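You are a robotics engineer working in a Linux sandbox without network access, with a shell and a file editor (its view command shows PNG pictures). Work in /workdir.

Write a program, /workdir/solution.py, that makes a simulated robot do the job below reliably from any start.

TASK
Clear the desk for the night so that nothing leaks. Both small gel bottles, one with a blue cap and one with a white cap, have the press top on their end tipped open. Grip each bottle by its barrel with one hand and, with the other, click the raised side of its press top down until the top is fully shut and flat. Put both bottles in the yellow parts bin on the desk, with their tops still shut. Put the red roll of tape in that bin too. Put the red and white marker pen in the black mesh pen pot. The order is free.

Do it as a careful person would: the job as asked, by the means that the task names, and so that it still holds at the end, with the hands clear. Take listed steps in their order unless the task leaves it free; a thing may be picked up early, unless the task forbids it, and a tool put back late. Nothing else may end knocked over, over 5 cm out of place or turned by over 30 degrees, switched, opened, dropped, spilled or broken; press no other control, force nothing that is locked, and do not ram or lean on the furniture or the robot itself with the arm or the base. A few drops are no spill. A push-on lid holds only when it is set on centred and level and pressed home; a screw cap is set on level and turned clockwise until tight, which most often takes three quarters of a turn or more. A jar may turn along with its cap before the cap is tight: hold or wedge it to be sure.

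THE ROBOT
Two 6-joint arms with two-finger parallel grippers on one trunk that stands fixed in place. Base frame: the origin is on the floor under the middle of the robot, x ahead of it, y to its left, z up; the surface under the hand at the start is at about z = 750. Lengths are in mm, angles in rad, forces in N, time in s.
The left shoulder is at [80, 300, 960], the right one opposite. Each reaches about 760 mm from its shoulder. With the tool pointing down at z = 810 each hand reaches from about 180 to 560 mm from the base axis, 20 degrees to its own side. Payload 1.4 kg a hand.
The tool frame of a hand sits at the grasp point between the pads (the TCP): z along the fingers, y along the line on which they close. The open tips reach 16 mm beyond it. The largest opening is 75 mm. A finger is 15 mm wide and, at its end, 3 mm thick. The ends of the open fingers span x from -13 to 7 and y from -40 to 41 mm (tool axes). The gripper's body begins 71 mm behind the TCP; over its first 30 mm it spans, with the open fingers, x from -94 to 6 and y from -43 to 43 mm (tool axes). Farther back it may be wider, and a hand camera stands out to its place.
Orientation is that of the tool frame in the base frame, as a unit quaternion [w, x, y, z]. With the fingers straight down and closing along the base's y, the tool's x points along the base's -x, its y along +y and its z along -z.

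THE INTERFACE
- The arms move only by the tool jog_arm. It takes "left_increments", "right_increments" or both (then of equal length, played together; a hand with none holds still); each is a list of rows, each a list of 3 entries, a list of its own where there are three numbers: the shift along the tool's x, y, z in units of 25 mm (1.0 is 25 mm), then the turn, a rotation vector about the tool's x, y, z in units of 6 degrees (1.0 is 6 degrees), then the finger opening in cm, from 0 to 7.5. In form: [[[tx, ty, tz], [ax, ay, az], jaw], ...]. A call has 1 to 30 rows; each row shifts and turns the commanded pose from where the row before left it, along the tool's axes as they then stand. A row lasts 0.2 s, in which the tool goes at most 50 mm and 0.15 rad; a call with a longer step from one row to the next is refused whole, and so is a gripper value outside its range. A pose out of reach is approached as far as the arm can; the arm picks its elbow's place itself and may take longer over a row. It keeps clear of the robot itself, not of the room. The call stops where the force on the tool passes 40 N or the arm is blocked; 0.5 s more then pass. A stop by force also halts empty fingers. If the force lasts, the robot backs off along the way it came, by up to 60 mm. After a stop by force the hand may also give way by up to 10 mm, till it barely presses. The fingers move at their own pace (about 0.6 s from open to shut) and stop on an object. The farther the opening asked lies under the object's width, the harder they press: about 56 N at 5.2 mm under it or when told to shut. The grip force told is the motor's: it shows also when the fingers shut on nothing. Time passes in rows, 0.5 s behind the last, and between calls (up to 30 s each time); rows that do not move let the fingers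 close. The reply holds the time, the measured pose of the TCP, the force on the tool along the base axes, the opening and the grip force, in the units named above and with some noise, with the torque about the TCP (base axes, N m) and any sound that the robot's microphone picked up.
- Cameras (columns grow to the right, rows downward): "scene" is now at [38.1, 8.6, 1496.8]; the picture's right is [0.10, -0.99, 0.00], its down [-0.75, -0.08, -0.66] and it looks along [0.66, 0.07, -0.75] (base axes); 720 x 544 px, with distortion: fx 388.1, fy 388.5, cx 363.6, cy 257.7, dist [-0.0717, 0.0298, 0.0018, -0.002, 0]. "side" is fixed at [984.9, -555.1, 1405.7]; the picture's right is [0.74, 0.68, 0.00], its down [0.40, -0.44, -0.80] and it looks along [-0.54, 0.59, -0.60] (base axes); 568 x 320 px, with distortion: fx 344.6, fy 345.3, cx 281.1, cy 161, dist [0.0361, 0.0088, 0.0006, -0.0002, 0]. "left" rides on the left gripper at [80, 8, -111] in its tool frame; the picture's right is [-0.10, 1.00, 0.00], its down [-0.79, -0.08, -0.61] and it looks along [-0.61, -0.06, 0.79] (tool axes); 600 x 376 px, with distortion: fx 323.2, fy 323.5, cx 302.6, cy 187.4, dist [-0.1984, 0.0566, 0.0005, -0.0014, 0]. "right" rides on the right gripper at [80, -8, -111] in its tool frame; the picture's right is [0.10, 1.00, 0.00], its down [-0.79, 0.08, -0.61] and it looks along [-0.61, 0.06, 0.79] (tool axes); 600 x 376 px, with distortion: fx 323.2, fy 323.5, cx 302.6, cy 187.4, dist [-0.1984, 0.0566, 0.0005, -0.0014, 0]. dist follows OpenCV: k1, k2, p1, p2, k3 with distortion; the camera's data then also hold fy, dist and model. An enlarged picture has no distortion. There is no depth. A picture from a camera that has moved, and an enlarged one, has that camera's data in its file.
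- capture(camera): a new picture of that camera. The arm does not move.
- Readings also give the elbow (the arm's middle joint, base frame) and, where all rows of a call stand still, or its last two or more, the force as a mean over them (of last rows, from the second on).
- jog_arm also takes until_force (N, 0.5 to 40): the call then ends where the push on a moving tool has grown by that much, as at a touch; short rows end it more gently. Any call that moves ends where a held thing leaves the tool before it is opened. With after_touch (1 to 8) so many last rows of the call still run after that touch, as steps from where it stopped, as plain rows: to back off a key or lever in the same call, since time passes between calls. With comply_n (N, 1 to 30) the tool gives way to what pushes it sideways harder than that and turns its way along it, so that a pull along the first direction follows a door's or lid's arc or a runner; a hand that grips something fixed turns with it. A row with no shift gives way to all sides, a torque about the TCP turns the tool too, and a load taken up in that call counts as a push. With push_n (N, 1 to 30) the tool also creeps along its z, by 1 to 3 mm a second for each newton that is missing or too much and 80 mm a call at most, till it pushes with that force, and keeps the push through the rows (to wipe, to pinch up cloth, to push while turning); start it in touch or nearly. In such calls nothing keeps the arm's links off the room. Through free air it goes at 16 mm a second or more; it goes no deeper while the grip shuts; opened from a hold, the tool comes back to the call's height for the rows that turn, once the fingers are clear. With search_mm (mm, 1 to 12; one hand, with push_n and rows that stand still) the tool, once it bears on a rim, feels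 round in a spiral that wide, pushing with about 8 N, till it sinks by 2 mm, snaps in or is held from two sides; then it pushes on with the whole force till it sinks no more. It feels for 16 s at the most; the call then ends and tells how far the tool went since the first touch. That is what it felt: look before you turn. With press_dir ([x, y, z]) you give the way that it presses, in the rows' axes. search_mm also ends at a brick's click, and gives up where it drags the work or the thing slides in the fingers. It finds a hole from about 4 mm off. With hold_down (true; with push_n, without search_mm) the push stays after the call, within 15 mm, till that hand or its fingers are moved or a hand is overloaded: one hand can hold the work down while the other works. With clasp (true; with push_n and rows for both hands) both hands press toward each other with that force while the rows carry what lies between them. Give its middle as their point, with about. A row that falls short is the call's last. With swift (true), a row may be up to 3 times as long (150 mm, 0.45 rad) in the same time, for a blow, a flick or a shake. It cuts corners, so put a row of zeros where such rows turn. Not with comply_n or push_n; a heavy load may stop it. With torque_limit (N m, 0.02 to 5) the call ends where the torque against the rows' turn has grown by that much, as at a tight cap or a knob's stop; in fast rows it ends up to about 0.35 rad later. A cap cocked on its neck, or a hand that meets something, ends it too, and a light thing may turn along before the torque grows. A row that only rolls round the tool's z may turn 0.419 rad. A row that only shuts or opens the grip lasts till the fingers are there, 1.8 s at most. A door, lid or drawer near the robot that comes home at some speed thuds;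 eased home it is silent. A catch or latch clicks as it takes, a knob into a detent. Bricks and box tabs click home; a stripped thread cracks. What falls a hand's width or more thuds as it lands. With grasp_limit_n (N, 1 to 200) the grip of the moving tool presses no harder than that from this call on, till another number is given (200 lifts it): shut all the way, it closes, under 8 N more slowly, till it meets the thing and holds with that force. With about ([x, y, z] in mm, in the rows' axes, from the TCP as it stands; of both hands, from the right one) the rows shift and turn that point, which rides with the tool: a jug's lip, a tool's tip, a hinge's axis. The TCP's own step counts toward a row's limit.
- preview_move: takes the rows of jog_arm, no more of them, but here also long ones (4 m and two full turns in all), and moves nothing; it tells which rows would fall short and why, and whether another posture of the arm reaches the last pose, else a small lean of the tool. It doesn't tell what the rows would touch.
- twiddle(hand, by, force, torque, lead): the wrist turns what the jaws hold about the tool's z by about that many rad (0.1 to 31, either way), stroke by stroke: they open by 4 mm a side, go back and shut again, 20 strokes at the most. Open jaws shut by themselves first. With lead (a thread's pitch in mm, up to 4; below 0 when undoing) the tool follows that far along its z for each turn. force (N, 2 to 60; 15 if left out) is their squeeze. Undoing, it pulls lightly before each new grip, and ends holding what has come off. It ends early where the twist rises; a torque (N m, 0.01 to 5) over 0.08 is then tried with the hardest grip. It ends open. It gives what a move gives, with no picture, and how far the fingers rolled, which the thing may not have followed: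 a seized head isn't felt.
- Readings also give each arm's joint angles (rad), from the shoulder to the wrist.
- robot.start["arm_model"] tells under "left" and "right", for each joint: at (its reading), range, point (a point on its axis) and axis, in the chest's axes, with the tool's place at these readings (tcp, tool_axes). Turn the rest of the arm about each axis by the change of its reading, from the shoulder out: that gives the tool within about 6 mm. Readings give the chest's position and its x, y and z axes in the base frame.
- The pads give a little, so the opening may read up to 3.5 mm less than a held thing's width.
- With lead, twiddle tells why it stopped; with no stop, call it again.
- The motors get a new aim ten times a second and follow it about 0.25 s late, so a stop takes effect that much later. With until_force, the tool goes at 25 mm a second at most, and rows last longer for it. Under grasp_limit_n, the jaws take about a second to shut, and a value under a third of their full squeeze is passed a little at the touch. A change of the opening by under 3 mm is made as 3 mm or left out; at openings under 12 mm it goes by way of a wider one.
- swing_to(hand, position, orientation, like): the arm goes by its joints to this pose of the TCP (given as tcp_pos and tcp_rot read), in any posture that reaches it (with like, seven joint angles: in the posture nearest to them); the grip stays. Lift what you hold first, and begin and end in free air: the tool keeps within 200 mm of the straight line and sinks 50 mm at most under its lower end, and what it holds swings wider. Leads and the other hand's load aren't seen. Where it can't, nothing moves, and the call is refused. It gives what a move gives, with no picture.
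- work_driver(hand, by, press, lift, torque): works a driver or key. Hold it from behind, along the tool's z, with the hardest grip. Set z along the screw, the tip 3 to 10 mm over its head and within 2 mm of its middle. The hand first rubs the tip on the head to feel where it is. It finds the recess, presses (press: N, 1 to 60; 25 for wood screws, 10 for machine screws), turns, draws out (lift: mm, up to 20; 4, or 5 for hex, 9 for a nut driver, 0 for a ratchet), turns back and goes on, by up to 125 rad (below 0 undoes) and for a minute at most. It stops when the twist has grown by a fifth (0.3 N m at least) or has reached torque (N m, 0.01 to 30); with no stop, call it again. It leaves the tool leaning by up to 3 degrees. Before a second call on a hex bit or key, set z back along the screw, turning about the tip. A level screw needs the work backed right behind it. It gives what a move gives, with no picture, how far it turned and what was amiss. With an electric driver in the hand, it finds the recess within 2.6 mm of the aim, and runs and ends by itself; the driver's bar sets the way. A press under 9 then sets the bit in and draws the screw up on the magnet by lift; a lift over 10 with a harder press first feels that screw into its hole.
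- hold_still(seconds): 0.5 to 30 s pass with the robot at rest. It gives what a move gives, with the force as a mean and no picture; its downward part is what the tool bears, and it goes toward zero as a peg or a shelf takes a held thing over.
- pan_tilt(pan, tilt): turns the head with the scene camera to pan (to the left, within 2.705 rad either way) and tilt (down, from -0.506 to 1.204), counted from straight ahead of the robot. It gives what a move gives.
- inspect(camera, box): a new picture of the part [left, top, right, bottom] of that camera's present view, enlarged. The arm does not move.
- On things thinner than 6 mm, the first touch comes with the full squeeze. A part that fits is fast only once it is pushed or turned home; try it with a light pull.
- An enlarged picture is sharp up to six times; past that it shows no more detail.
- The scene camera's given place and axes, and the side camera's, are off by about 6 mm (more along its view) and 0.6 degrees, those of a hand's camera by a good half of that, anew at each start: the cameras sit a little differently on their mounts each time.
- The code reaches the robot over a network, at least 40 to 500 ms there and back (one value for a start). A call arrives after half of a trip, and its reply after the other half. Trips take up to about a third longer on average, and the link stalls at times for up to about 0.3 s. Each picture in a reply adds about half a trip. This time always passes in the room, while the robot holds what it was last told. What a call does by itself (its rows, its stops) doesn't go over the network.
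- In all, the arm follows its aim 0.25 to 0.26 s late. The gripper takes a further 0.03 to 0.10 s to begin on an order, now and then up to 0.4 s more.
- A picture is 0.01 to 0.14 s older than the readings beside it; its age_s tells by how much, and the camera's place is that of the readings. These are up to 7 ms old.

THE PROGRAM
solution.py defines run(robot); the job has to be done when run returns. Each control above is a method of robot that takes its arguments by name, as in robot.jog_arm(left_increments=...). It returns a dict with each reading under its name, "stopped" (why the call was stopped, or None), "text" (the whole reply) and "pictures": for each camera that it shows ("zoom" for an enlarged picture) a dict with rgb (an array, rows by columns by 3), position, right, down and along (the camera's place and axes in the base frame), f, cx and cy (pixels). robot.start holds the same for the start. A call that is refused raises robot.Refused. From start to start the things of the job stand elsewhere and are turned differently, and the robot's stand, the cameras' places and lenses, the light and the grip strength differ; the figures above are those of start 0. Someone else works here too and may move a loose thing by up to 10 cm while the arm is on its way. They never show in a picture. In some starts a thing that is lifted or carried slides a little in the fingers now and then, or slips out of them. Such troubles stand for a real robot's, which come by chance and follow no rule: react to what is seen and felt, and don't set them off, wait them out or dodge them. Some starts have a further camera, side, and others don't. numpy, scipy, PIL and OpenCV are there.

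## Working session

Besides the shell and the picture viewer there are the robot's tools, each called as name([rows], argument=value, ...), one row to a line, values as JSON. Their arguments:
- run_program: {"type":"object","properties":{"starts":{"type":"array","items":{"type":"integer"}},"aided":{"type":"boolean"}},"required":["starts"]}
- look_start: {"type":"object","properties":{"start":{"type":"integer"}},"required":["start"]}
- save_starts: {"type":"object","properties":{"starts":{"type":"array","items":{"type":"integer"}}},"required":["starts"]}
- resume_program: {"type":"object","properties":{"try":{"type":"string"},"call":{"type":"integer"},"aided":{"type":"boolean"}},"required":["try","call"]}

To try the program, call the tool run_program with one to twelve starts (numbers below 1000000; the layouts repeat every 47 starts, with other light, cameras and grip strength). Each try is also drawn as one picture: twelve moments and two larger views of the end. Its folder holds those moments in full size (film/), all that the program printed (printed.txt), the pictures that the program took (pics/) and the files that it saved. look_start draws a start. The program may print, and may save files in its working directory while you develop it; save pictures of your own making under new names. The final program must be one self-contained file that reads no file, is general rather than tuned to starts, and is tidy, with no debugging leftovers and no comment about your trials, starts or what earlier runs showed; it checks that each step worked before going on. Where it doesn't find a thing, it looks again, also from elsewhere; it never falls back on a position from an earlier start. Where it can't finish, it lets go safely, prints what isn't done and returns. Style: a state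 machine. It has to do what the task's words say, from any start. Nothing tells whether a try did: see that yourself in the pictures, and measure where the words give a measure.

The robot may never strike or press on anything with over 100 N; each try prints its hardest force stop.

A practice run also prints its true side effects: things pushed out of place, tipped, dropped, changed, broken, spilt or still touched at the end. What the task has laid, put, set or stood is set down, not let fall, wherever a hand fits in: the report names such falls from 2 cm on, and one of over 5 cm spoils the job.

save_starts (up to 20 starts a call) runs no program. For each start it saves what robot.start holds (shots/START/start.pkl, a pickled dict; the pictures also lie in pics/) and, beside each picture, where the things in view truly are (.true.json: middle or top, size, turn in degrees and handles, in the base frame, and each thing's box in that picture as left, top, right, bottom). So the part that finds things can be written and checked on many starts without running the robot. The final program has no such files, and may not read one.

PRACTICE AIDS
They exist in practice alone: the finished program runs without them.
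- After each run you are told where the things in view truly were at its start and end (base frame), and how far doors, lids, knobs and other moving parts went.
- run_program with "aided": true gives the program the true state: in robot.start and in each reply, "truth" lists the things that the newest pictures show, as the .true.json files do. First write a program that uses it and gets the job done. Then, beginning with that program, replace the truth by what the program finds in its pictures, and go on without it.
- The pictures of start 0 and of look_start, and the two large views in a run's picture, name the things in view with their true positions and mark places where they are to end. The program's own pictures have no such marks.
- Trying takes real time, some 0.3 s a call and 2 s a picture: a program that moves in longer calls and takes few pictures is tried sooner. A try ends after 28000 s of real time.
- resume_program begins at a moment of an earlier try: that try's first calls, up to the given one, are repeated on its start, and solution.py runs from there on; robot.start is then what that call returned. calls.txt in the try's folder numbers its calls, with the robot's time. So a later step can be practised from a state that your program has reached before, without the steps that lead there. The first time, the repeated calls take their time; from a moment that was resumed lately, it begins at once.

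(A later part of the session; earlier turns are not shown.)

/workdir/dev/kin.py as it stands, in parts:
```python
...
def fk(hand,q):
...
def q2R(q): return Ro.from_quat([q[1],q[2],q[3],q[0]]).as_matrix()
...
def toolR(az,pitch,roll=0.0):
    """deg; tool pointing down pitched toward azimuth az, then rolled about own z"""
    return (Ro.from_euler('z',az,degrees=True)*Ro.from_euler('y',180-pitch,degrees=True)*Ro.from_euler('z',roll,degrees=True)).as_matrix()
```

```bash
cd /workdir; cat dev/feas.py dev/e5.py dev/e3.py dev/summ.py; python3 dev/summ.py
```

```text
import sys; sys.path.insert(0,'/workdir/dev')
from kin import *; from common import *
def handpts(jaw):
    P=[]
    for z,x0,t in ((16,-6,3),(8,-13,6),(0,-21,9),(-10,-31,13),(-20,-41,17),(-30,-52,24),(-38,-64,31),(-46,-94,36),(-58,-94,36)):
        for x in np.linspace(7,x0,max(2,int((7-x0)/12)+2)):
            for s in (1,-1):
                P.append((x,s*(jaw/2+t),z)); P.append((x,s*jaw/2,z))
    for z in (-62,-71,-80):
        for x in np.linspace(-94,6,9):
            for y in (-43,43): P.append((x,y,z))
        for y in np.linspace(-43,43,8):
            for x in (-94,6): P.append((x,y,z))
    for z in np.arange(-92,-170,-14):
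        for a in np.arange(0,6.28,0.5): P.append((-44+30*np.cos(a),30*np.sin(a),z))
    for x in np.arange(-10,80,8): P.append((x,8,-111)); P.append((x,8,-121))
    for d in ((14,0,0),(-14,0,0),(0,0,14),(0,0,-14)):
        for y in (-2,18): P.append((86+d[0],y,-116+d[2]))
    return np.array(P,float)
def box(p,c,h):
    d=np.abs(p-c)-h
    return np.linalg.norm(np.maximum(d,0),axis=-1)+np.minimum(d.max(-1),0)
def binsdf(p):
    a=p.copy(); a[...,0]=np.abs(a[...,0])
    return np.minimum(np.minimum(box(a,np.array([73,0,812.5]),np.array([2,117.5,62.5])),box(a,np.array([0,115.5,812.5]),np.array([75,2,62.5]))),np.minimum(box(a,np.array([0,-115.5,785]),np.array([75,2,35])),p[...,2]-754))
def qok(q,m=0.03): return ((q>LIM[:,0]+m)&(q<LIM[:,1]-m)).all(-1)
rng=np.random.default_rng(0)
def best(n,jaw,ext,wall,shift=0):
    t=truth(n); b=t['parts bin']; c=np.array(b['centre'][:2]+[0.]); Rb=Ro.from_euler('z',b['yaw'],degrees=True).as_matrix()
    H=handpts(jaw); res=[]
    for hand in ('left','right'):
        sh=np.array([60,300*SIDE[hand],0]); u=unit(c-sh); cc=c-shift*u; az0=np.degrees(np.arctan2(u[1],u[0]))
        def ev(X):
            p=np.c_[X[:,0],X[:,1],X[:,2]]@Rb.T+cc
            R=Ro.from_euler('ZYZ',np.c_[X[:,3],180-X[:,4],X[:,5]],degrees=True).as_matrix()
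            tcp=p-ext*R[:,:,2]
            q,D=ik(hand,tcp,R); ok=qok(q,0.0)&(D<513)&(np.abs(X[:,0])<71-wall)&(np.abs(X[:,1])<113-wall)
            sc=np.full(len(X),9999.)
            if ok.any():
                P=np.einsum('nij,kj->nki',R[ok],H)+tcp[ok,None]
                cl=binsdf((P-cc)@Rb).min(1)
                sc[ok]=X[ok,2]+np.maximum(0,6-cl)*30
            return sc
        lo=np.array([-60,-100,763,az0-60,0,-150]);hi=np.array([60,100,900,az0+60,85,150])
        X=rng.uniform(lo,hi,(6000,6)); sc=ev(X)
        if sc.min()>9000: res.append((999,hand,None)); continue
        for it in range(14):
            i=np.argsort(sc)[:40]; X,sc=X[i],sc[i]
            Y=np.clip(np.repeat(X,12,0)+rng.normal(0,1,(480,6))*(hi-lo)*0.08*0.83**it,lo,hi)
            X=np.vstack([X,Y]); sc=np.r_[sc,ev(Y)]
        i=sc.argmin(); res.append((sc[i],hand,X[i].round()))
    return min(res,key=lambda r:r[0])
if __name__=='__main__':
  for n in range(47):
    a=best(n,24,14,25); b=best(n,66,14,31); c=best(n,24,14,25,45)
    print(n,'wallgrip %.0f %s'%a[:2],a[2] is not None and a[2][3:],'| outer %.0f'%b[0],'| shift45 %.0f'%c[0],flush=True)
import pickle
def run(robot):
    np.set_printoptions(precision=2,suppress=True)
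    L,Rr=A(robot,'left'),A(robot,'right')
    th=TH(robot.start)
    L.go([380,250,1000])
    # beam probing
    for x in (100,150,170,190,210,230,250,270):
        p0=np.array([x,80,980.]); R=toolR(0,0,-60)
        s=A(robot,'left'); s.p,s.R=L.p,L.R
        rows=s.rows(p0,R,n=3); s.p,s.R=p0,R; rows+=s.rows(np.array([x,80,760.]),R,n=22)
        print(x,robot.preview_move(left_increments=rows)['text'][:150])
    rng=np.random.default_rng(1); log=[]
    for base,R in (([450,200,1000],toolR(0,30)),([730,250,980],toolR(0,65))):
        L.go(base,R)
        for i in range(25):
            d=rng.normal(0,1,3)*rng.choice([1.5,4,15]); R2=Ro.from_rotvec(rng.normal(0,.01,3)).as_matrix()@L.R
            L.go(np.array(base)+np.clip(L.p+d-base,-20,20),R2,settle=int(rng.choice([0,2])))
            log.append((ik('left',L.p,L.R)[0],np.delete(L.r['left_joint angles'],2),L.err()[0]))
            if i%5==0:
                L.r=robot.hold_still(seconds=1); log.append((ik('left',L.p,L.R)[0],np.delete(L.r['left_joint angles'],2),L.err()[0]))
    pickle.dump(log,open('fr.pkl','wb'))
    b=th['parts bin']; c=np.array(b['centre']); Rb=Ro.from_euler('z',b['yaw'],degrees=True).as_matrix()
    g=c+Rb@np.array([-72,60,0]); g[2]=866; R=toolR(b['yaw']-90,58)
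    print(ik('left',g,R))
    def tb():
        t=TH(robot.capture(camera='left')).get('parts bin'); return t and (t['centre'],t['yaw'],t['tilt'],t['foot_top_z'])
    L.jaw=4; L.go(g+[-10,0,50],R); L.go(g+[0,0,-4],step=10); print(L.meas()[0],g,tb())
    r=L.grip(0); print(r['left_grip_width'],r['left_gripper_force'],r['left_force'],tb())
    for d in ([0,0,8],[-50,0,0],[-50,-30,0]):
        r=L.go(L.p+d,step=10); print(L.meas()[0],L.err(),r['left_mean force'],tb())
    r=L.go(L.p,toolR(b['yaw']-110,58),step=10); print(L.meas()[0],L.err(),r['left_mean force'],tb())
    r=L.go(L.p+[0,0,30],step=5); print(L.meas()[0],L.err(),r['left_mean force'],tb())
    r=L.go(L.p+[0,0,-36],step=5); print(L.meas()[0],L.err(),r['left_mean force'],tb())
    r=L.go(g,R,step=10); print(L.meas()[0],L.err(),r['left_mean force'],tb())
    L.grip(4); L.go(g+[-10,0,60])
    print(L.go(L.p+[100,0,0])['text'][:300])
def run(robot):
    np.set_printoptions(precision=2,suppress=True)
    L,Rr=A(robot,'left'),A(robot,'right')
    th=TH(robot.start)
    def tt(n='insulating tape'):
        t=TH(robot.capture(camera='left')).get(n); return t and (t['centre'],t['yaw'],t['tilt'],t['foot_top_z'])
    t=np.array(th['insulating tape']['centre'])
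    R=toolR(0,0)
    L.go(t+[0,0,70],R); print(L.err())
    L.go(t+[0,0,12],step=15); print(L.err()); robot.capture(camera='left')
    r=L.grip(0); print(r['left_grip_width'],r['left_gripper_force'],L.meas()[0],tt())
    r=L.go(t+[0,0,150]); print(L.meas()[0],tt())
    r=L.go([500,200,1020],toolR(-10,55))
    b=np.array(th['parts bin']['centre'])
    r=L.go([b[0]-10,b[1],930],toolR(-10,60)); print(L.meas()[0],L.err(),tt())
    r=L.go([b[0]-10,b[1],880],toolR(-10,60),step=15); print(L.meas()[0],L.err(),tt())
    print(L.grip(7.5)['text'][-30:])
    L.go([b[0]-10,b[1],930])
    print(tt())
    L.go([500,200,1020])
import json,glob,pickle,sys,os
for n in sorted(int(x) for x in os.listdir('shots')):
    th={}
    for f in glob.glob(f'shots/{n}/pics/*.true.json'):
        for t in json.load(open(f))['things']: th[t['name']]=t
    s=pickle.load(open(f'shots/{n}/start.pkl','rb'))
    def d(k):
        t=th.get(k)
        if not t: return '   none'
        c=t['centre']; return f"({c[0]:.0f},{c[1]:.0f},{c[2]:.0f}) y{t['yaw']:.0f} t{t['tilt']}"
    main=['hand gel bottle','nearly empty gel bottle','marker pen','insulating tape','pen pot','parts bin']
    print(n,' | '.join(d(k) for k in main))
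    print('     ',list(s['pictures']), s['pictures']['scene']['rgb'].shape,s['pictures']['left']['rgb'].shape, s['head pan, tilt'], s['chest position'], s['left_tcp_pos'],[k for k in th if k not in main and 'cap' not in k and 'press' not in k])
0 (460,-241,794) y152 t0 | (461,109,794) y-15 t0 | (475,-59,759) y53 t0 | (533,287,759) y-173 t0 | (674,137,799) y102 t0 | (688,-98,812) y123 t0
      ['scene', 'right', 'left', 'side'] (544, 720, 3) (376, 600, 3) [0.103, 0.85] [-0.0, -0.1, 960.1] [396.9, 297.8, 885.2] ['rechargeable battery', 'battery rack']
1 (649,-68,794) y-81 t0 | (554,38,794) y31 t0 | (427,139,759) y110 t0 | (309,268,759) y-160 t0 | (479,348,799) y-145 t0 | (781,249,812) y93 t0
      ['scene', 'right', 'left', 'side'] (544, 720, 3) (376, 600, 3) [0.332, 0.853] [0.2, -0.0, 959.9] [396.9, 301.5, 884.5] ['rechargeable battery', 'battery rack', 'test button']
2 (623,-177,794) y-107 t0 | (523,-75,794) y4 t0 | (611,-54,759) y-32 t0 | (373,92,759) y-117 t0 | (534,267,799) y-124 t0 | (795,98,812) y125 t0
      ['scene', 'right', 'left', 'side'] (544, 720, 3) (376, 600, 3) [0.293, 0.997] [0.1, 0.1, 960.1] [397.2, 298.5, 884.9] ['rechargeable battery', 'battery rack', 'test button']
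3 (556,-57,794) y2 t0 | (396,164,794) y-28 t0 | (410,48,759) y-23 t0 | (296,132,759) y-15 t0 | (571,296,799) y171 t0 | (645,83,812) y36 t0
      ['scene', 'right', 'left', 'side'] (544, 720, 3) (376, 600, 3) [0.129, 1.042] [-0.0, -0.0, 959.9] [398.7, 298.1, 885.2] ['rechargeable battery', 'battery rack']
4 (700,-68,794) y-42 t0 | (453,120,794) y64 t0 | (597,88,759) y-32 t0 | (324,236,759) y-39 t0 | (511,357,799) y83 t0 | (739,264,812) y36 t0
      ['scene', 'right', 'left', 'side'] (544, 720, 3) (376, 600, 3) [0.168, 0.855] [0.0, -0.1, 960.2] [397.9, 302.9, 885.1] ['rechargeable battery', 'battery rack']
5 (637,-177,794) y-101 t0 | (520,81,794) y110 t0 | (586,-70,759) y58 t0 | (305,175,759) y-93 t0 | (430,130,799) y-108 t0 | (657,192,812) y-114 t0
      ['scene', 'right', 'left', 'side'] (544, 720, 3) (376, 600, 3) [0.056, 0.983] [0.0, -0.0, 960.1] [398.3, 301.2, 885.5] ['rechargeable battery', 'battery rack', 'large steel washer']
6 (706,-83,794) y-97 t0 | (538,155,794) y-129 t0 | (579,47,759) y-71 t0 | (473,209,759) y97 t0 | (607,349,799) y35 t0 | (812,266,812) y-163 t0
      ['scene', 'right', 'left', 'side'] (544, 720, 3) (376, 600, 3) [-0.075, 0.906] [0.0, 0.1, 959.8] [398.9, 298.1, 885.3] ['rechargeable battery', 'battery rack', 'test button']
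7 (566,-253,794) y79 t0 | (513,36,794) y167 t0 | (413,-91,759) y-44 t0 | (315,50,759) y-35 t0 | (459,296,799) y-79 t0 | (681,87,812) y-157 t0
      ['scene', 'right', 'left', 'side'] (544, 720, 3) (376, 600, 3) [-0.042, 0.869] [-0.1, -0.1, 960.0] [399.2, 301.1, 885.2] ['rechargeable battery', 'battery rack', 'test button']
8 (588,-148,794) y143 t0 | (433,10,794) y86 t0 | (493,-83,759) y-136 t0 | (272,130,759) y-12 t0 | (483,120,799) y-109 t0 | (712,56,812) y-14 t0
      ['scene', 'right', 'left', 'side'] (544, 720, 3) (376, 600, 3) [-0.047, 1.063] [0.1, -0.0, 960.0] [394.4, 297.5, 888.6] ['rechargeable battery', 'large steel washer', 'battery rack']
9 (591,-105,794) y169 t0 | (416,-38,794) y65 t0 | (644,57,759) y105 t0 | (383,233,759) y-180 t0 | (610,225,799) y-120 t0 | (795,200,812) y129 t0
      ['scene', 'right', 'left', 'side'] (544, 720, 3) (376, 600, 3) [0.103, 1.016] [-0.0, -0.2, 960.1] [397.6, 302.3, 885.7] ['rechargeable battery', 'battery rack', 'test button']
10 (625,-116,794) y137 t0 | (549,109,794) y48 t0 | (581,-31,759) y-84 t0 | (437,17,759) y-5 t0 | (483,202,799) y107 t0 | (748,163,812) y34 t0
      ['scene', 'right', 'left', 'side'] (544, 720, 3) (376, 600, 3) [0.394, 0.932] [-0.0, 0.2, 960.1] [397.9, 300.9, 886.0] ['rechargeable battery', 'battery rack', 'large steel washer']
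11 (501,-117,794) y134 t0 | (419,112,794) y172 t0 | (432,-47,759) y-14 t0 | (334,221,759) y144 t0 | (580,318,799) y32 t0 | (689,67,812) y-46 t0
      ['scene', 'right', 'left', 'side'] (544, 720, 3) (376, 600, 3) [0.194, 0.834] [-0.0, -0.0, 960.0] [393.7, 297.3, 888.4] ['rechargeable battery', 'battery rack']
12 (678,-110,794) y-117 t0 | (488,-31,794) y-65 t0 | (583,-222,759) y-36 t0 | (297,93,759) y-167 t0 | (518,66,799) y-44 t0 | (688,115,812) y-129 t0
      ['scene', 'right', 'left', 'side'] (544, 720, 3) (376, 600, 3) [-0.068, 0.906] [0.0, -0.2, 960.0] [397.3, 302.2, 884.9] ['rechargeable battery', 'battery rack', 'test button']
13 (721,-21,794) y101 t0 | (552,69,794) y128 t0 | (655,-33,759) y-43 t0 | (429,272,759) y79 t0 | (549,391,799) y-105 t0 | (800,279,812) y116 t0
      ['scene', 'right', 'left', 'side'] (544, 720, 3) (376, 600, 3) [0.113, 0.735] [-0.1, 0.0, 960.0] [399.2, 300.8, 885.0] ['rechargeable battery', 'battery rack', 'test button', 'battery tester', 'battery tester lid']
14 (684,-195,794) y-54 t0 | (469,-21,794) y-149 t0 | (580,-83,759) y-47 t0 | (431,93,759) y88 t0 | (404,221,799) y139 t0 | (711,65,812) y-6 t0
      ['scene', 'right', 'left', 'side'] (544, 720, 3) (376, 600, 3) [0.058, 0.82] [-0.1, -0.1, 959.9] [397.0, 302.6, 885.6] ['rechargeable battery', 'large steel washer', 'battery rack']
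15 (721,-97,794) y-63 t0 | (519,116,794) y-78 t0 | (591,20,759) y-103 t0 | (416,168,759) y129 t0 | (686,379,799) y52 t0 | (795,243,812) y-49 t0
      ['scene', 'right', 'left', 'side'] (544, 720, 3) (376, 600, 3) [0.246, 0.798] [0.1, 0.1, 960.2] [398.3, 302.0, 884.8] ['rechargeable battery', 'test button', 'battery rack', 'battery tester lid']
16 (431,-203,794) y95 t0 | (410,93,794) y116 t0 | (361,7,759) y8 t0 | (418,224,759) y-73 t0 | (516,16,799) y46 t0 | (803,-111,812) y-82 t0
      ['scene', 'right', 'left', 'side'] (544, 720, 3) (376, 600, 3) [0.122, 0.995] [-0.1, -0.0, 960.0] [396.7, 300.6, 884.2] ['rechargeable battery', 'battery rack']
17 (614,-90,794) y10 t0 | (553,174,794) y-91 t0 | (718,-23,759) y-23 t0 | (496,79,759) y-98 t0 | (593,293,799) y149 t0 | (781,158,812) y133 t0
      ['scene', 'right', 'left', 'side'] (544, 720, 3) (376, 600, 3) [-0.014, 0.794] [-0.0, -0.0, 960.0] [393.9, 300.1, 887.7] ['rechargeable battery', 'battery rack']
18 (317,-174,794) y-20 t0 | (336,80,794) y-135 t0 | (452,-229,759) y-74 t0 | (458,184,759) y144 t0 | (602,62,799) y87 t0 | (758,-132,812) y-67 t0
      ['scene', 'right', 'left', 'side'] (544, 720, 3) (376, 600, 3) [-0.202, 0.894] [-0.0, 0.0, 960.2] [397.9, 299.2, 884.7] ['rechargeable battery', 'battery rack']
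19 (676,-65,794) y139 t0 | (542,58,794) y49 t0 | (646,24,759) y-125 t0 | (334,206,759) y167 t0 | (592,238,799) y-112 t0 | (808,345,812) y178 t0
      ['scene', 'right', 'left', 'side'] (544, 720, 3) (376, 600, 3) [0.26, 0.862] [0.1, 0.1, 960.1] [397.1, 300.1, 885.5] ['rechargeable battery', 'battery rack', 'test button', 'battery tester', 'battery tester lid']
20 (634,-199,794) y-10 t0 | (404,16,794) y58 t0 | (629,-92,759) y24 t0 | (386,153,759) y18 t0 | (601,315,799) y128 t0 | (798,247,812) y-52 t0
      ['scene', 'right', 'left', 'side'] (544, 720, 3) (376, 600, 3) [0.131, 0.862] [0.0, 0.1, 959.9] [394.4, 302.8, 889.6] ['rechargeable battery', 'test button', 'battery tester lid', 'battery tester', 'battery rack']
21 (542,-157,794) y-33 t0 | (313,121,794) y88 t0 | (605,-63,759) y136 t0 | (207,269,759) y-51 t0 | (392,276,799) y-159 t0 | (786,138,812) y-38 t0
      ['scene', 'right', 'left', 'side'] (544, 720, 3) (376, 600, 3) [0.134, 0.948] [0.1, 0.2, 960.0] [397.6, 301.4, 885.9] ['rechargeable battery', 'battery rack']
22 (687,-127,794) y120 t0 | (545,166,794) y8 t0 | (485,-6,759) y-177 t0 | (380,241,759) y46 t0 | (631,359,799) y-28 t0 | (727,167,812) y-52 t0
      ['scene', 'right', 'left', 'side'] (544, 720, 3) (376, 600, 3) [0.372, 0.948] [-0.1, 0.0, 959.9] [397.4, 302.5, 885.4] ['rechargeable battery', 'battery rack', 'test button']
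23 (692,-3,794) y-94 t0 | (375,84,794) y-106 t0 | (523,58,759) y-28 t0 | (339,310,759) y44 t0 | (578,235,799) y-84 t0 | (808,187,812) y-41 t0
      ['scene', 'right', 'left', 'side'] (544, 720, 3) (376, 600, 3) [0.236, 0.874] [0.1, 0.0, 960.2] [396.9, 302.9, 885.5] ['rechargeable battery', 'battery rack']
24 (445,-192,794) y-52 t0 | (575,80,794) y-127 t0 | (496,-36,759) y99 t0 | (416,347,759) y-7 t0 | (666,169,799) y179 t0 | (715,-52,812) y97 t0
      ['scene', 'right', 'left', 'side'] (544, 720, 3) (376, 600, 3) [0.154, 0.785] [0.0, -0.0, 960.1] [399.2, 299.7, 885.0] ['parts scale', 'parts scale tare button', 'battery rack', 'large steel washer', 'video adapter', 'monitor lead plug']
25 (634,83,794) y-75 t0 | (438,233,794) y-113 t0 | (490,-8,759) y-58 t0 | (308,337,759) y-139 t0 | (491,369,799) y-19 t0 | (760,303,812) y53 t0
      ['scene', 'right', 'left', 'side'] (544, 720, 3) (376, 600, 3) [0.478, 0.855] [-0.0, -0.1, 960.0] [396.9, 302.5, 885.2] ['rechargeable battery', 'battery rack']
26 (701,-164,794) y-122 t0 | (435,4,794) y129 t0 | (514,-121,759) y121 t0 | (364,76,759) y68 t0 | (431,182,799) y-80 t0 | (642,91,812) y172 t0
      ['scene', 'right', 'left', 'side'] (544, 720, 3) (376, 600, 3) [0.096, 1.075] [0.1, -0.1, 959.8] [397.4, 303.1, 886.1] ['rechargeable battery', 'large steel washer', 'battery rack']
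27 (580,-96,794) y52 t0 | (471,141,794) y-170 t0 | (466,-15,759) y-30 t0 | (337,340,759) y115 t0 | (373,196,799) y29 t0 | (689,112,812) y-124 t0
      ['scene', 'right', 'left', 'side'] (544, 720, 3) (376, 600, 3) [0.265, 0.859] [0.1, -0.0, 960.0] [397.7, 300.1, 885.3] ['rechargeable battery', 'large steel washer', 'battery rack', 'test button']
28 (670,-60,794) y96 t0 | (499,52,794) y-13 t0 | (435,33,759) y143 t0 | (340,291,759) y-168 t0 | (523,242,799) y-101 t0 | (733,190,812) y146 t0
      ['scene', 'right', 'left', 'side'] (544, 720, 3) (376, 600, 3) [0.326, 0.93] [0.0, 0.1, 959.9] [397.5, 298.8, 885.1] ['large steel washer', 'rechargeable battery', 'battery rack', 'battery tester', 'battery tester lid']
29 (721,-46,794) y-71 t0 | (494,-46,794) y96 t0 | (560,13,759) y-70 t0 | (294,107,759) y-1 t0 | (395,180,799) y-89 t0 | (741,228,812) y-125 t0
      ['scene', 'right', 'left', 'side'] (544, 720, 3) (376, 600, 3) [0.361, 1.014] [0.0, 0.1, 959.9] [398.2, 300.5, 885.5] ['rechargeable battery', 'battery rack', 'test button']
30 (670,-117,794) y-117 t0 | (586,107,794) y-143 t0 | (499,97,759) y129 t0 | (471,231,759) y-27 t0 | (540,445,799) y-169 t0 | (798,283,812) y115 t0
      ['scene', 'right', 'left', 'side'] (544, 720, 3) (376, 600, 3) [0.41, 0.805] [-0.1, -0.1, 960.0] [398.0, 297.5, 884.4] ['rechargeable battery', 'battery rack', 'battery tester', 'battery tester lid', 'large steel washer']
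31 (617,-36,794) y89 t0 | (389,154,794) y143 t0 | (518,1,759) y15 t0 | (332,209,759) y-70 t0 | (633,357,799) y121 t0 | (747,255,812) y-51 t0
      ['scene', 'right', 'left', 'side'] (544, 720, 3) (376, 600, 3) [0.276, 0.986] [-0.2, -0.1, 960.0] [397.2, 301.9, 885.2] ['rechargeable battery', 'test button', 'battery rack', 'battery tester lid']
32 (532,-93,794) y156 t0 | (571,103,794) y13 t0 | (482,62,759) y-12 t0 | (349,286,759) y70 t0 | (521,332,799) y1 t0 | (751,225,812) y61 t0
      ['scene', 'right', 'left', 'side'] (544, 720, 3) (376, 600, 3) [0.264, 0.909] [-0.0, -0.2, 960.0] [398.2, 297.5, 884.8] ['rechargeable battery', 'battery rack']
33 (663,-167,794) y67 t0 | (455,28,794) y-127 t0 | (525,41,759) y138 t0 | (461,161,759) y88 t0 | (573,284,799) y-154 t0 | (826,315,812) y-154 t0
      ['scene', 'right', 'left', 'side'] (544, 720, 3) (376, 600, 3) [0.244, 0.714] [-0.0, -0.0, 960.1] [397.6, 297.6, 885.0] ['rechargeable battery', 'battery rack', 'test button']
34 (420,-172,794) y-15 t0 | (487,106,794) y-121 t0 | (452,-46,759) y-28 t0 | (458,197,759) y155 t0 | (656,105,799) y148 t0 | (700,-104,812) y-104 t0
      ['scene', 'right', 'left', 'side'] (544, 720, 3) (376, 600, 3) [-0.187, 0.958] [0.0, -0.0, 960.2] [397.5, 299.8, 885.8] ['rechargeable battery', 'battery rack', 'large steel washer']
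35 (768,-198,794) y12 t0 | (433,-91,794) y54 t0 | (517,-185,759) y121 t0 | (292,155,759) y-126 t0 | (513,42,799) y149 t0 | (689,24,812) y-45 t0
      ['scene', 'right', 'left', 'side'] (544, 720, 3) (376, 600, 3) [-0.129, 1.002] [0.1, -0.2, 960.0] [397.9, 300.7, 884.9] ['rechargeable battery', 'battery rack', 'test button']
36 (683,-249,794) y176 t0 | (431,-54,794) y119 t0 | (559,-177,759) y143 t0 | (364,231,759) y-55 t0 | (556,50,799) y-148 t0 | (732,165,812) y-71 t0
      ['scene', 'right', 'left', 'side'] (544, 720, 3) (376, 600, 3) [0.25, 0.85] [0.2, 0.1, 960.1] [399.5, 300.2, 884.7] ['rechargeable battery', 'battery rack', 'large steel washer']
37 (458,-248,794) y7 t0 | (360,101,794) y-164 t0 | (397,-9,759) y-13 t0 | (495,291,759) y95 t0 | (591,124,799) y165 t0 | (724,-63,812) y-63 t0
      ['scene', 'right', 'left', 'side'] (544, 720, 3) (376, 600, 3) [-0.103, 0.869] [-0.1, -0.0, 960.2] [396.3, 301.0, 885.3] ['rechargeable battery', 'battery rack']
38 (585,-146,794) y-102 t0 | (472,48,794) y178 t0 | (561,1,759) y96 t0 | (264,279,759) y-148 t0 | (576,368,799) y-124 t0 | (698,162,812) y71 t0
      ['scene', 'right', 'left', 'side'] (544, 720, 3) (376, 600, 3) [0.082, 1.031] [0.1, 0.0, 960.1] [397.5, 296.7, 885.6] ['rechargeable battery', 'battery rack']
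39 (716,-175,794) y96 t0 | (598,35,794) y-52 t0 | (566,-69,759) y7 t0 | (381,207,759) y88 t0 | (629,343,799) y-33 t0 | (834,243,812) y-126 t0
      ['scene', 'right', 'left', 'side'] (544, 720, 3) (376, 600, 3) [0.227, 0.843] [0.1, -0.0, 960.0] [397.8, 300.5, 885.5] ['rechargeable battery', 'battery rack', 'test button']
40 (704,-161,794) y25 t0 | (410,8,794) y-3 t0 | (563,-6,759) y-8 t0 | (286,172,759) y123 t0 | (424,226,799) y33 t0 | (697,164,812) y-165 t0
      ['scene', 'right', 'left', 'side'] (544, 720, 3) (376, 600, 3) [-0.044, 1.047] [-0.0, 0.1, 960.1] [396.4, 297.7, 884.8] ['rechargeable battery', 'large steel washer', 'battery rack']
41 (628,-177,794) y-150 t0 | (534,165,794) y-174 t0 | (551,-63,759) y129 t0 | (338,153,759) y70 t0 | (573,252,799) y52 t0 | (815,198,812) y-170 t0
      ['scene', 'right', 'left', 'side'] (544, 720, 3) (376, 600, 3) [0.065, 1.016] [-0.0, 0.1, 959.9] [399.6, 302.7, 884.8] ['rechargeable battery', 'battery rack']
42 (732,-120,794) y43 t0 | (514,173,794) y35 t0 | (617,-87,759) y134 t0 | (354,316,759) y121 t0 | (473,366,799) y-10 t0 | (752,110,812) y-151 t0
      ['scene', 'right', 'left', 'side'] (544, 720, 3) (376, 600, 3) [0.36, 1.011] [-0.1, 0.1, 959.9] [398.9, 300.7, 885.9] ['rechargeable battery', 'battery rack']
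43 (722,-159,794) y-114 t0 | (564,16,794) y60 t0 | (623,-97,759) y7 t0 | (458,76,759) y-120 t0 | (656,260,799) y37 t0 | (803,146,812) y-12 t0
      ['scene', 'right', 'left', 'side'] (544, 720, 3) (376, 600, 3) [0.059, 0.927] [0.1, -0.0, 959.9] [397.4, 300.0, 885.3] ['rechargeable battery', 'battery rack', 'test button']
44 (536,-76,794) y-93 t0 | (435,-18,794) y86 t0 | (623,-32,759) y87 t0 | (395,248,759) y141 t0 | (575,100,799) y-44 t0 | (812,174,812) y-123 t0
      ['scene', 'right', 'left', 'side'] (544, 720, 3) (376, 600, 3) [0.066, 0.864] [0.0, -0.1, 960.0] [393.3, 300.4, 888.3] ['rechargeable battery', 'battery rack', 'test button']
45 (722,-103,794) y99 t0 | (614,-41,794) y32 t0 | (665,0,759) y-45 t0 | (494,142,759) y124 t0 | (561,354,799) y156 t0 | (728,160,812) y10 t0
      ['scene', 'right', 'left', 'side'] (544, 720, 3) (376, 600, 3) [0.141, 0.834] [-0.0, -0.1, 960.0] [393.1, 300.5, 890.5] ['rechargeable battery', 'battery rack', 'test button']
46 (694,-114,794) y-60 t0 | (461,129,794) y131 t0 | (569,-22,759) y3 t0 | (390,211,759) y79 t0 | (564,254,799) y-35 t0 | (815,310,812) y53 t0
      ['scene', 'right', 'left', 'side'] (544, 720, 3) (376, 600, 3) [0.251, 0.899] [0.1, 0.1, 959.9] [398.6, 300.6, 885.4] ['rechargeable battery', 'battery rack']
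47 (460,-241,794) y152 t0 | (461,109,794) y-15 t0 | (475,-59,759) y53 t0 | (533,287,759) y-173 t0 | (674,137,799) y102 t0 | (688,-98,812) y123 t0
      ['scene', 'right', 'left', 'side'] (544, 720, 3) (376, 600, 3) [0.232, 0.878] [-0.2, -0.1, 959.8] [397.2, 298.3, 885.4] ['rechargeable battery', 'battery rack', 'large steel washer', 'parts scale', 'test button']
48 (649,-68,794) y-81 t0 | (554,38,794) y31 t0 | (427,139,759) y110 t0 | (309,268,759) y-160 t0 | (479,348,799) y-145 t0 | (781,249,812) y93 t0
      ['scene', 'right', 'left', 'side'] (544, 720, 3) (376, 600, 3) [0.335, 1.009] [0.3, -0.0, 959.9] [396.6, 300.7, 884.3] ['rechargeable battery', 'battery rack', 'test button']
49 (623,-177,794) y-107 t0 | (523,-75,794) y4 t0 | (611,-54,759) y-32 t0 | (373,92,759) y-117 t0 | (534,267,799) y-124 t0 | (795,98,812) y125 t0
      ['scene', 'right', 'left', 'side'] (544, 720, 3) (376, 600, 3) [0.298, 0.852] [0.1, 0.0, 960.0] [397.0, 302.5, 884.4] ['rechargeable battery', 'battery rack', 'test button']
94 (460,-241,794) y152 t0 | (461,109,794) y-15 t0 | (475,-59,759) y53 t0 | (533,287,759) y-173 t0 | (674,137,799) y102 t0 | (688,-98,812) y123 t0
      ['scene', 'right', 'left', 'side'] (544, 720, 3) (376, 600, 3) [0.157, 0.749] [-0.0, 0.1, 959.8] [396.9, 302.8, 885.1] ['rechargeable battery', 'battery rack']
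95 (649,-68,794) y-81 t0 | (554,38,794) y31 t0 | (427,139,759) y110 t0 | (309,268,759) y-160 t0 | (479,348,799) y-145 t0 | (781,249,812) y93 t0
      ['scene', 'right', 'left', 'side'] (544, 720, 3) (376, 600, 3) [0.195, 0.965] [0.0, 0.1, 959.8] [396.9, 296.6, 884.4] ['rechargeable battery', 'battery rack', 'test button']
```

View /workdir/start0/pics/000_scene.png

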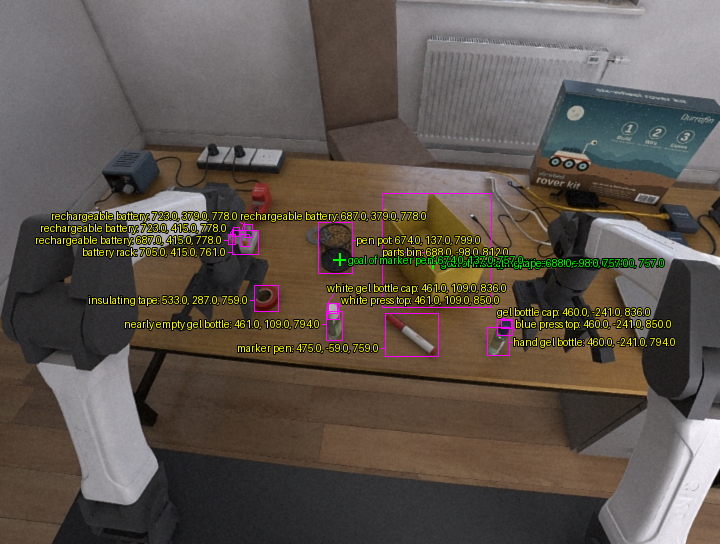

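```bash
cd /workdir; python3 -c "
import pickle,numpy as np,sys
sys.path.insert(0,'dev')
from kin import *
np.set_printoptions(precision=0,suppress=True,linewidth=200)
L=pickle.load(open('runs/009_start1/fr.pkl','rb'))
for i in list(range(1,14))+list(range(31,44)):
    print(i,'dcmd',1000*(L[i][0]-L[i-1][0]),'dq',1000*(L[i][1]-L[i-1][1]),'err',1000*(L[i][1]-L[i][0]))
g,X=pickle.load(open('dev/X.pkl','rb'))
np.set_printoptions(precision=4)
for k,n in enumerate(g): print(n,X[12*k:12*k+12].tolist())
D=pickle.load(open('runs/008_start3/data.pkl','rb'))
for o in D['hand'][:20:3]:
    h=o['hand'];q=np.delete(o['read'][h+'_joint angles'],2);p,R=fk(h,q);print(p-o['read'][h+'_tcp_pos'],Ro.from_matrix(R.T@q2R(o['read'][h+'_tcp_rot'])).as_rotvec())
print({k:v for k,v in o['pic'].items() if k!='rgb'}); print(o['read']['text'])
"
```

```text
1 dcmd [0. 0. 0. 0. 0. 0.] dq [0. 0. 0. 0. 0. 0.] err [-0.  5.  2. -1.  2.  0.]
2 dcmd [-17.  23. -44.  12.  -3. -20.] dq [-18.  16. -45.  13.   0. -16.] err [-1. -3.  1. -0.  5.  4.]
3 dcmd [ -8. -13.  17.  -8. -10.  -3.] dq [ -5.  -2.   2.  -2. -14.  -5.] err [  2.   9. -15.   6.   1.   3.]
4 dcmd [ -6. -17. -20.  31. -21.  -0.] dq [ -5. -12.   3.  17. -14.  -5.] err [ 3. 14.  8. -8.  8. -2.]
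5 dcmd [ -3.  22. -33.  31.  -6.   7.] dq [ -2.   1. -37.  33.  -3.   6.] err [ 5. -7.  5. -6. 10. -3.]
6 dcmd [  5.  -3.  33. -43.   2.  -4.] dq [  2.   2.  27. -31.  -2.   0.] err [ 2. -3. -2.  6.  6.  1.]
7 dcmd [0. 0. 0. 0. 0. 0.] dq [0. 0. 0. 0. 0. 0.] err [ 2. -3. -2.  6.  6.  1.]
8 dcmd [40.  5.  0. -7. 24. 39.] dq [40.  0.  1. -5. 12. 37.] err [ 2. -8. -1.  7. -6. -1.]
9 dcmd [-10.  17. -11.  -1. -16. -15.] dq [ -7.  12.   0.  -4. -10.  -9.] err [  5. -13.   9.   4.   1.   5.]
10 dcmd [ -3.  15.   1. -14.  -7. -12.] dq [ -5.   9.   0. -17.  -2. -10.] err [  4. -19.   9.   1.   5.   6.]
11 dcmd [  9. -80. 131. -64.  16.   4.] dq [  5. -56. 122. -58.   9.   0.] err [-0.  5. -0.  7. -1.  2.]
12 dcmd [ -1.  27. -23.   4.  -2.  -4.] dq [ 0.  7. -7. -3.  0.  0.] err [  0. -15.  16.  -0.   0.   5.]
13 dcmd [0. 0. 0. 0. 0. 0.] dq [ 0.  0. -1.  0.  0.  0.] err [  0. -15.  15.  -0.   0.   5.]
31 dcmd [0. 0. 0. 0. 0. 0.] dq [0. 0. 0. 0. 0. 0.] err [ -8. -18.  13.   2.  -7.   5.]
32 dcmd [-13. -13.  18.  -6. -29.  -5.] dq [ -5.  -1.  18. -14. -18.  -7.] err [-0. -6. 13. -6.  4.  3.]
33 dcmd [ -6.   2. -22.  19. -32.  15.] dq [ -3.   0. -11.  14. -30.   7.] err [  3.  -8.  24. -11.   5.  -5.]
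34 dcmd [  -1.   52. -121.   91.   -3.  -20.] dq [  -2.   35. -120.   85.   -5.   -9.] err [  2. -25.  25. -17.   4.   6.]
35 dcmd [  8.   3.   1. -13.  13. -15.] dq [  3.  12. -18.   0.   7. -14.] err [ -3. -16.   6.  -4.  -2.   7.]
36 dcmd [ 16.  10.   4. -26.  10.   5.] dq [ 12.  16.  -3. -12.   7.  -1.] err [ -7. -10.  -0.  10.  -6.   1.]
37 dcmd [0. 0. 0. 0. 0. 0.] dq [ 0.  0.  2. -5. -2.  0.] err [ -7. -10.   2.   5.  -8.   1.]
38 dcmd [  6. -23.  42. -22.   7.  -5.] dq [  4.  -4.  36. -21.   4.  -2.] err [ -8.   9.  -5.   6. -11.   4.]
39 dcmd [ -1. -25.  73. -56.  -2.  11.] dq [  2. -17.  84. -60.   0.   2.] err [-6. 17.  6.  2. -9. -5.]
40 dcmd [  2.   0.  22. -36.  11.   0.] dq [  3.  -4.  21. -31.  17.   1.] err [-5. 13.  5.  7. -3. -4.]
41 dcmd [  6. -26.  60. -49.  24.   6.] dq [  5. -24.  54. -51.  16.   7.] err [ -6.  15.  -1.   5. -10.  -3.]
42 dcmd [ 1. -8. 13. -9.  2. -3.] dq [  2. -13.  25. -17.   9.   0.] err [-4.  9. 11. -4. -3.  1.]
43 dcmd [0. 0. 0. 0. 0. 0.] dq [ 0.  2.  0.  0. -2.  0.] err [-4. 11. 11. -4. -5.  1.]
(3, 'left') [-0.01142457589172697, 0.05168610612829836, -0.07297266064471779, 0.07793050109890193, 0.025053146652268207, 0.028394431502667794, 0.9848610459910375, -0.0003012827222630248, -0.37504543041667265, -0.0002008268085303094, -0.006406541912531814, -0.00018271174237718634]
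(3, 'right') [0.00136530592870182, -0.0033003277687878, 0.006533876777899661, 0.0024180639740208486, 0.009621908514791543, -0.0020786487985578477, 3.0931176754417584, 1.4178809591324075, -0.17480462547007766, -0.001517903664823826, -0.003593058214662788, -0.00046663852665108403]
(12, 'left') [0.008922243863144915, -0.0005670010034000257, 0.0156506965258236, -0.009422874160324297, 0.018724471629239587, 0.08859877835697277, -0.9719853875955996, -1.4112080169357812, 0.1383504827739343, -0.00021423494215095458, -0.006666434281897637, 0.00017937719438950998]
(12, 'right') [-0.010228287979289973, -0.00937423110445247, 0.040437522117967806, -0.03734639575581987, -0.030422268663706294, -0.028767373928741197, -5.067840872401687, -2.2735873211625792, -2.4411897364641573, 0.0014022322795024735, 0.0028135248630917517, 0.00029975952883970144]
(43, 'left') [-0.004358371219313249, -0.0001542371544659539, 0.001866346032758441, 0.0036678041197524326, 0.00018991981051484926, -0.016237247627462016, 0.6349464710323008, 0.5534513749059459, -0.7155953520461155, 0.0014556244667371073, -0.006703996309452641, -2.4321127284469822e-05]
[0.2268 0.4423 0.0376] [-0.0003 -0.0014  0.0003]
[ 0.1079 -0.0014  0.5118] [-0.0011  0.0007  0.    ]
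[-0.0672  0.0947 -0.1325] [-0.0004 -0.0012 -0.0006]
[0.1336 0.2028 0.2077] [0.0002 0.0014 0.0003]
[ 0.0394 -0.0926 -0.2838] [-0.0016 -0.0003  0.0003]
[ 0.465   0.1535 -0.0156] [ 0.0018 -0.0004 -0.0006]
[ 0.4466 -0.2298 -0.3973] [-0.     -0.0003 -0.001 ]
{'position': array([428.6, -32.2, 992.9]), 'right': array([-0.1471,  0.7289,  0.6686]), 'down': array([ 0.5723, -0.4886,  0.6586]), 'along': array([ 0.8068,  0.4795, -0.3453]), 'f': 323.2, 'cx': 302.6, 'cy': 187.4, 'fy': 323.5, 'dist': array([-0.1984,  0.0566,  0.0005, -0.0014,  0.    ]), 'model': 'radial', 'age_s': 0.029}Traceback (most recent call last):
  File "<string>", line 15, in <module>
    print({k:v for k,v in o['pic'].items() if k!='rgb'}); print(o['read']['text'])
                                                                ~~~~~~~~~^^^^^^^^
KeyError: 'text'
```

```bash
mkdir -p /workdir/src; cd /workdir; cat > src/a_kin.py <<'EOF'
import copy
import math

import cv2
import numpy as np
from scipy.ndimage import map_coordinates
from scipy.spatial.distance import cdist
from scipy.spatial.transform import Rotation

DESK = 750.0
UP = np.array([0.0, 0.0, 1.0])


class Trouble(Exception):
    """A step did not work out; the state machine decides what to do next."""


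# ---------------------------------------------------------------- geometry

def unit(v):
    v = np.asarray(v, float)
    return v / (np.linalg.norm(v, axis=-1, keepdims=True) + 1e-12)


def wrap(angle):
    return (angle + np.pi) % (2 * np.pi) - np.pi


def frame(position=(0, 0, 0), rotation=np.eye(3)):
    """4x4 pose(s) from position(s) and rotation matrices."""
    position, rotation = np.asarray(position, float), np.asarray(rotation, float)
    pose = np.zeros(np.broadcast_shapes(position.shape[:-1], rotation.shape[:-2]) + (4, 4))
    pose[..., :3, :3], pose[..., :3, 3], pose[..., 3, 3] = rotation, position, 1
    return pose


def spin(axis, angle):
    """Rotation matrices about the axis "x", "y" or "z"."""
    angle = np.asarray(angle, float)
    i, j, k = {"x": (0, 1, 2), "y": (1, 2, 0), "z": (2, 0, 1)}[axis]
    matrix = np.zeros(angle.shape + (3, 3))
    matrix[..., i, i] = 1
    matrix[..., j, j] = matrix[..., k, k] = np.cos(angle)
    matrix[..., k, j], matrix[..., j, k] = np.sin(angle), -np.sin(angle)
    return matrix


def pointing(heading, pitch, roll=0.0):
    """Tool axes: down, raised by pitch toward heading, then rolled."""
    return spin("z", heading) @ spin("y", np.pi - np.asarray(pitch)) @ spin("z", roll)


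def inverse(pose):
    back = np.swapaxes(pose[..., :3, :3], -1, -2)
    return frame(-(back @ pose[..., :3, 3:])[..., 0], back)


def carry(pose, points):
    """Points of a pose's own frame in the base frame."""
    return points @ np.swapaxes(pose[..., :3, :3], -1, -2) + pose[..., None, :3, 3]


def shifted(pose, shift):
    return frame(pose[..., :3, 3] + shift, pose[..., :3, :3])


def nudged(pose, twist):
    """The pose shifted and turned about its own origin, in base axes."""
    return frame(pose[:3, 3] + twist[:3], Rotation.from_rotvec(twist[3:]).as_matrix() @ pose[:3, :3])


def twist_between(a, b):
    return np.r_[b[:3, 3] - a[:3, 3], Rotation.from_matrix(b[:3, :3] @ a[:3, :3].T).as_rotvec()]


def yaw_of(pose):
    return np.arctan2(pose[..., 1, 0], pose[..., 0, 0])


# -------------------------------------------------------------- kinematics

SIDE = {"left": 1.0, "right": -1.0}
UPPER_ARM, FOREARM, WRIST, HAND, HAND_OFFSET, ELBOW_BEND = 264.0, 252.3, 74.0, 166.3, 44.1, 0.24
JOINT_RANGE = np.array([[-1.7, 1.7], [-1.48, 2.0], [0.47, 2.95],
                        [-1.48, 1.48], [0.3, 2.84], [-1.98, 1.98]])


def shoulder(side):
    return np.array([60.0, 300.0 * SIDE[side], 960.0])


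def joints_for(side, pose):
    """Joint angles for tool pose(s); out of reach, the elbow comes out straight."""
    s = SIDE[side]
    x, y, z = pose[..., :3, 0], pose[..., :3, 1], pose[..., :3, 2]
    d = pose[..., :3, 3] - HAND * z - HAND_OFFSET * x - shoulder(side)
    heading = np.arctan2(d[..., 1], d[..., 0])
    out = np.stack([np.cos(heading), np.sin(heading), 0 * heading], -1)
    across = np.cross(UP, out)
    slope = np.arctan2((z * out).sum(-1), z[..., 2])
    slope = np.where(slope < -1.0, slope + 2 * np.pi, slope)
    r = np.hypot(d[..., 0], d[..., 1]) - 20 - WRIST * np.sin(slope)
    h = d[..., 2] - WRIST * np.cos(slope)
    bend = np.arccos(np.clip((r * r + h * h - UPPER_ARM ** 2 - FOREARM ** 2)
                             / (2 * UPPER_ARM * FOREARM), -1, 1))
    lift = np.arctan2(r, h) - np.arctan2(FOREARM * np.sin(bend), UPPER_ARM + FOREARM * np.cos(bend))
    below = out * np.cos(slope)[..., None] - UP * np.sin(slope)[..., None]
    return np.stack([-s * heading, lift, bend + ELBOW_BEND, slope - lift - bend - ELBOW_BEND,
                     np.pi / 2 + s * np.arcsin(np.clip((z * across).sum(-1), -1, 1)),
                     s * np.arctan2((y * below).sum(-1), (x * below).sum(-1))], -1)


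def skeleton(side, q):
    """Tool pose(s), and shoulder, elbow, wrist, hand pivot and wrist motor."""
    s = SIDE[side]
    q = np.moveaxis(np.asarray(q, float), -1, 0)[..., None]
    out = np.concatenate([np.cos(q[0]), -s * np.sin(q[0]), 0 * q[0]], -1)

    def way(angle):
        return out * np.sin(angle) + UP * np.cos(angle)

    top = shoulder(side) + 20 * out
    elbow = top + UPPER_ARM * way(q[1])
    wrist = elbow + FOREARM * way(q[1] + q[2] - ELBOW_BEND)
    slope = q[1] + q[2] + q[3]
    pivot = wrist + WRIST * way(slope)
    z = way(slope) * np.sin(q[4]) - s * np.cross(UP, out) * np.cos(q[4])
    below = way(slope + np.pi / 2)
    x = below * np.cos(q[5]) - s * np.cross(z, below) * np.sin(q[5])
    pose = frame(pivot + HAND * z + HAND_OFFSET * x, np.stack([x, np.cross(z, x), z], -1))
    return pose, np.stack([top, elbow, wrist, pivot, pivot - 55 * below], -2)


def tool_pose(side, q):
    return skeleton(side, q)[0]


def jacobian(side, q):
    here = tool_pose(side, q)
    return np.stack([twist_between(here, there) for there in tool_pose(side, q + 1e-5 * np.eye(6))], 1) / 1e-5


def joint_room(q):
    """How far the joints are inside their working range (negative: outside)."""
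    return np.minimum(q - JOINT_RANGE[:, 0], JOINT_RANGE[:, 1] - q).min(-1)

EOF
cat > dev/tk.py <<'EOF'
exec(open('/workdir/src/a_kin.py').read())
import sys; sys.path.insert(0,'/workdir/dev'); import kin
rng=np.random.default_rng(0)
for side in SIDE:
    q=rng.uniform([-1,0,.5,-1,.5,-1.9],[1,1,2,1,2.5,1.9],(200,6)); T=tool_pose(side,q)
    p,R=kin.fk(side,q[0]); print(np.abs(T[0]-frame(p,R)).max(), np.median(np.abs(joints_for(side,T)-q).max(1)))
print(pointing(.3,.4,.5)-kin.toolR(*np.degrees([.3,.4,.5])))
# holder landscape
for side in ('left',):
  for st in ((380,0),(450,0),(520,0),(450,100),(450,-100),(380,100),(520,100)):
    out=[]
    for h in range(-180,180,15):
        ok=[p for p in (40,45,50,55,60) if joint_room(joints_for(side,frame([*st,808],pointing(np.radians(h),np.radians(p),np.pi))))>0]
        if ok: out.append((h,ok[0],ok[-1]))
    print(st,out)
EOF
python3 dev/tk.py
```

```text
1.1102230246251565e-16 6.661338147750939e-16
5.551115123125783e-17 6.661338147750939e-16
[[ 1.11022302e-16 -8.32667268e-17 -1.11022302e-16]
 [-5.55111512e-17  0.00000000e+00 -6.93889390e-17]
 [ 1.11022302e-16 -1.11022302e-16  1.11022302e-16]]
(380, 0) [(-135, 40, 55), (-120, 40, 60), (-105, 40, 60), (15, 40, 60), (30, 40, 60), (45, 40, 60)]
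(450, 0) [(-120, 40, 60), (-105, 40, 60), (30, 40, 60), (45, 40, 60)]
(520, 0) [(-105, 40, 60), (30, 40, 60)]
(450, 100) [(-120, 40, 55), (-105, 40, 60), (-90, 40, 60), (30, 40, 60), (45, 40, 60), (60, 40, 60), (75, 40, 40)]
(450, -100) [(-105, 40, 50), (15, 40, 55)]
(380, 100) [(-135, 40, 50), (-120, 40, 60), (-105, 40, 60), (-90, 40, 60), (30, 40, 60), (45, 40, 60), (60, 40, 60), (75, 40, 50)]
(520, 100) [(-105, 40, 60), (-90, 40, 60), (45, 40, 60), (60, 40, 55)]
```

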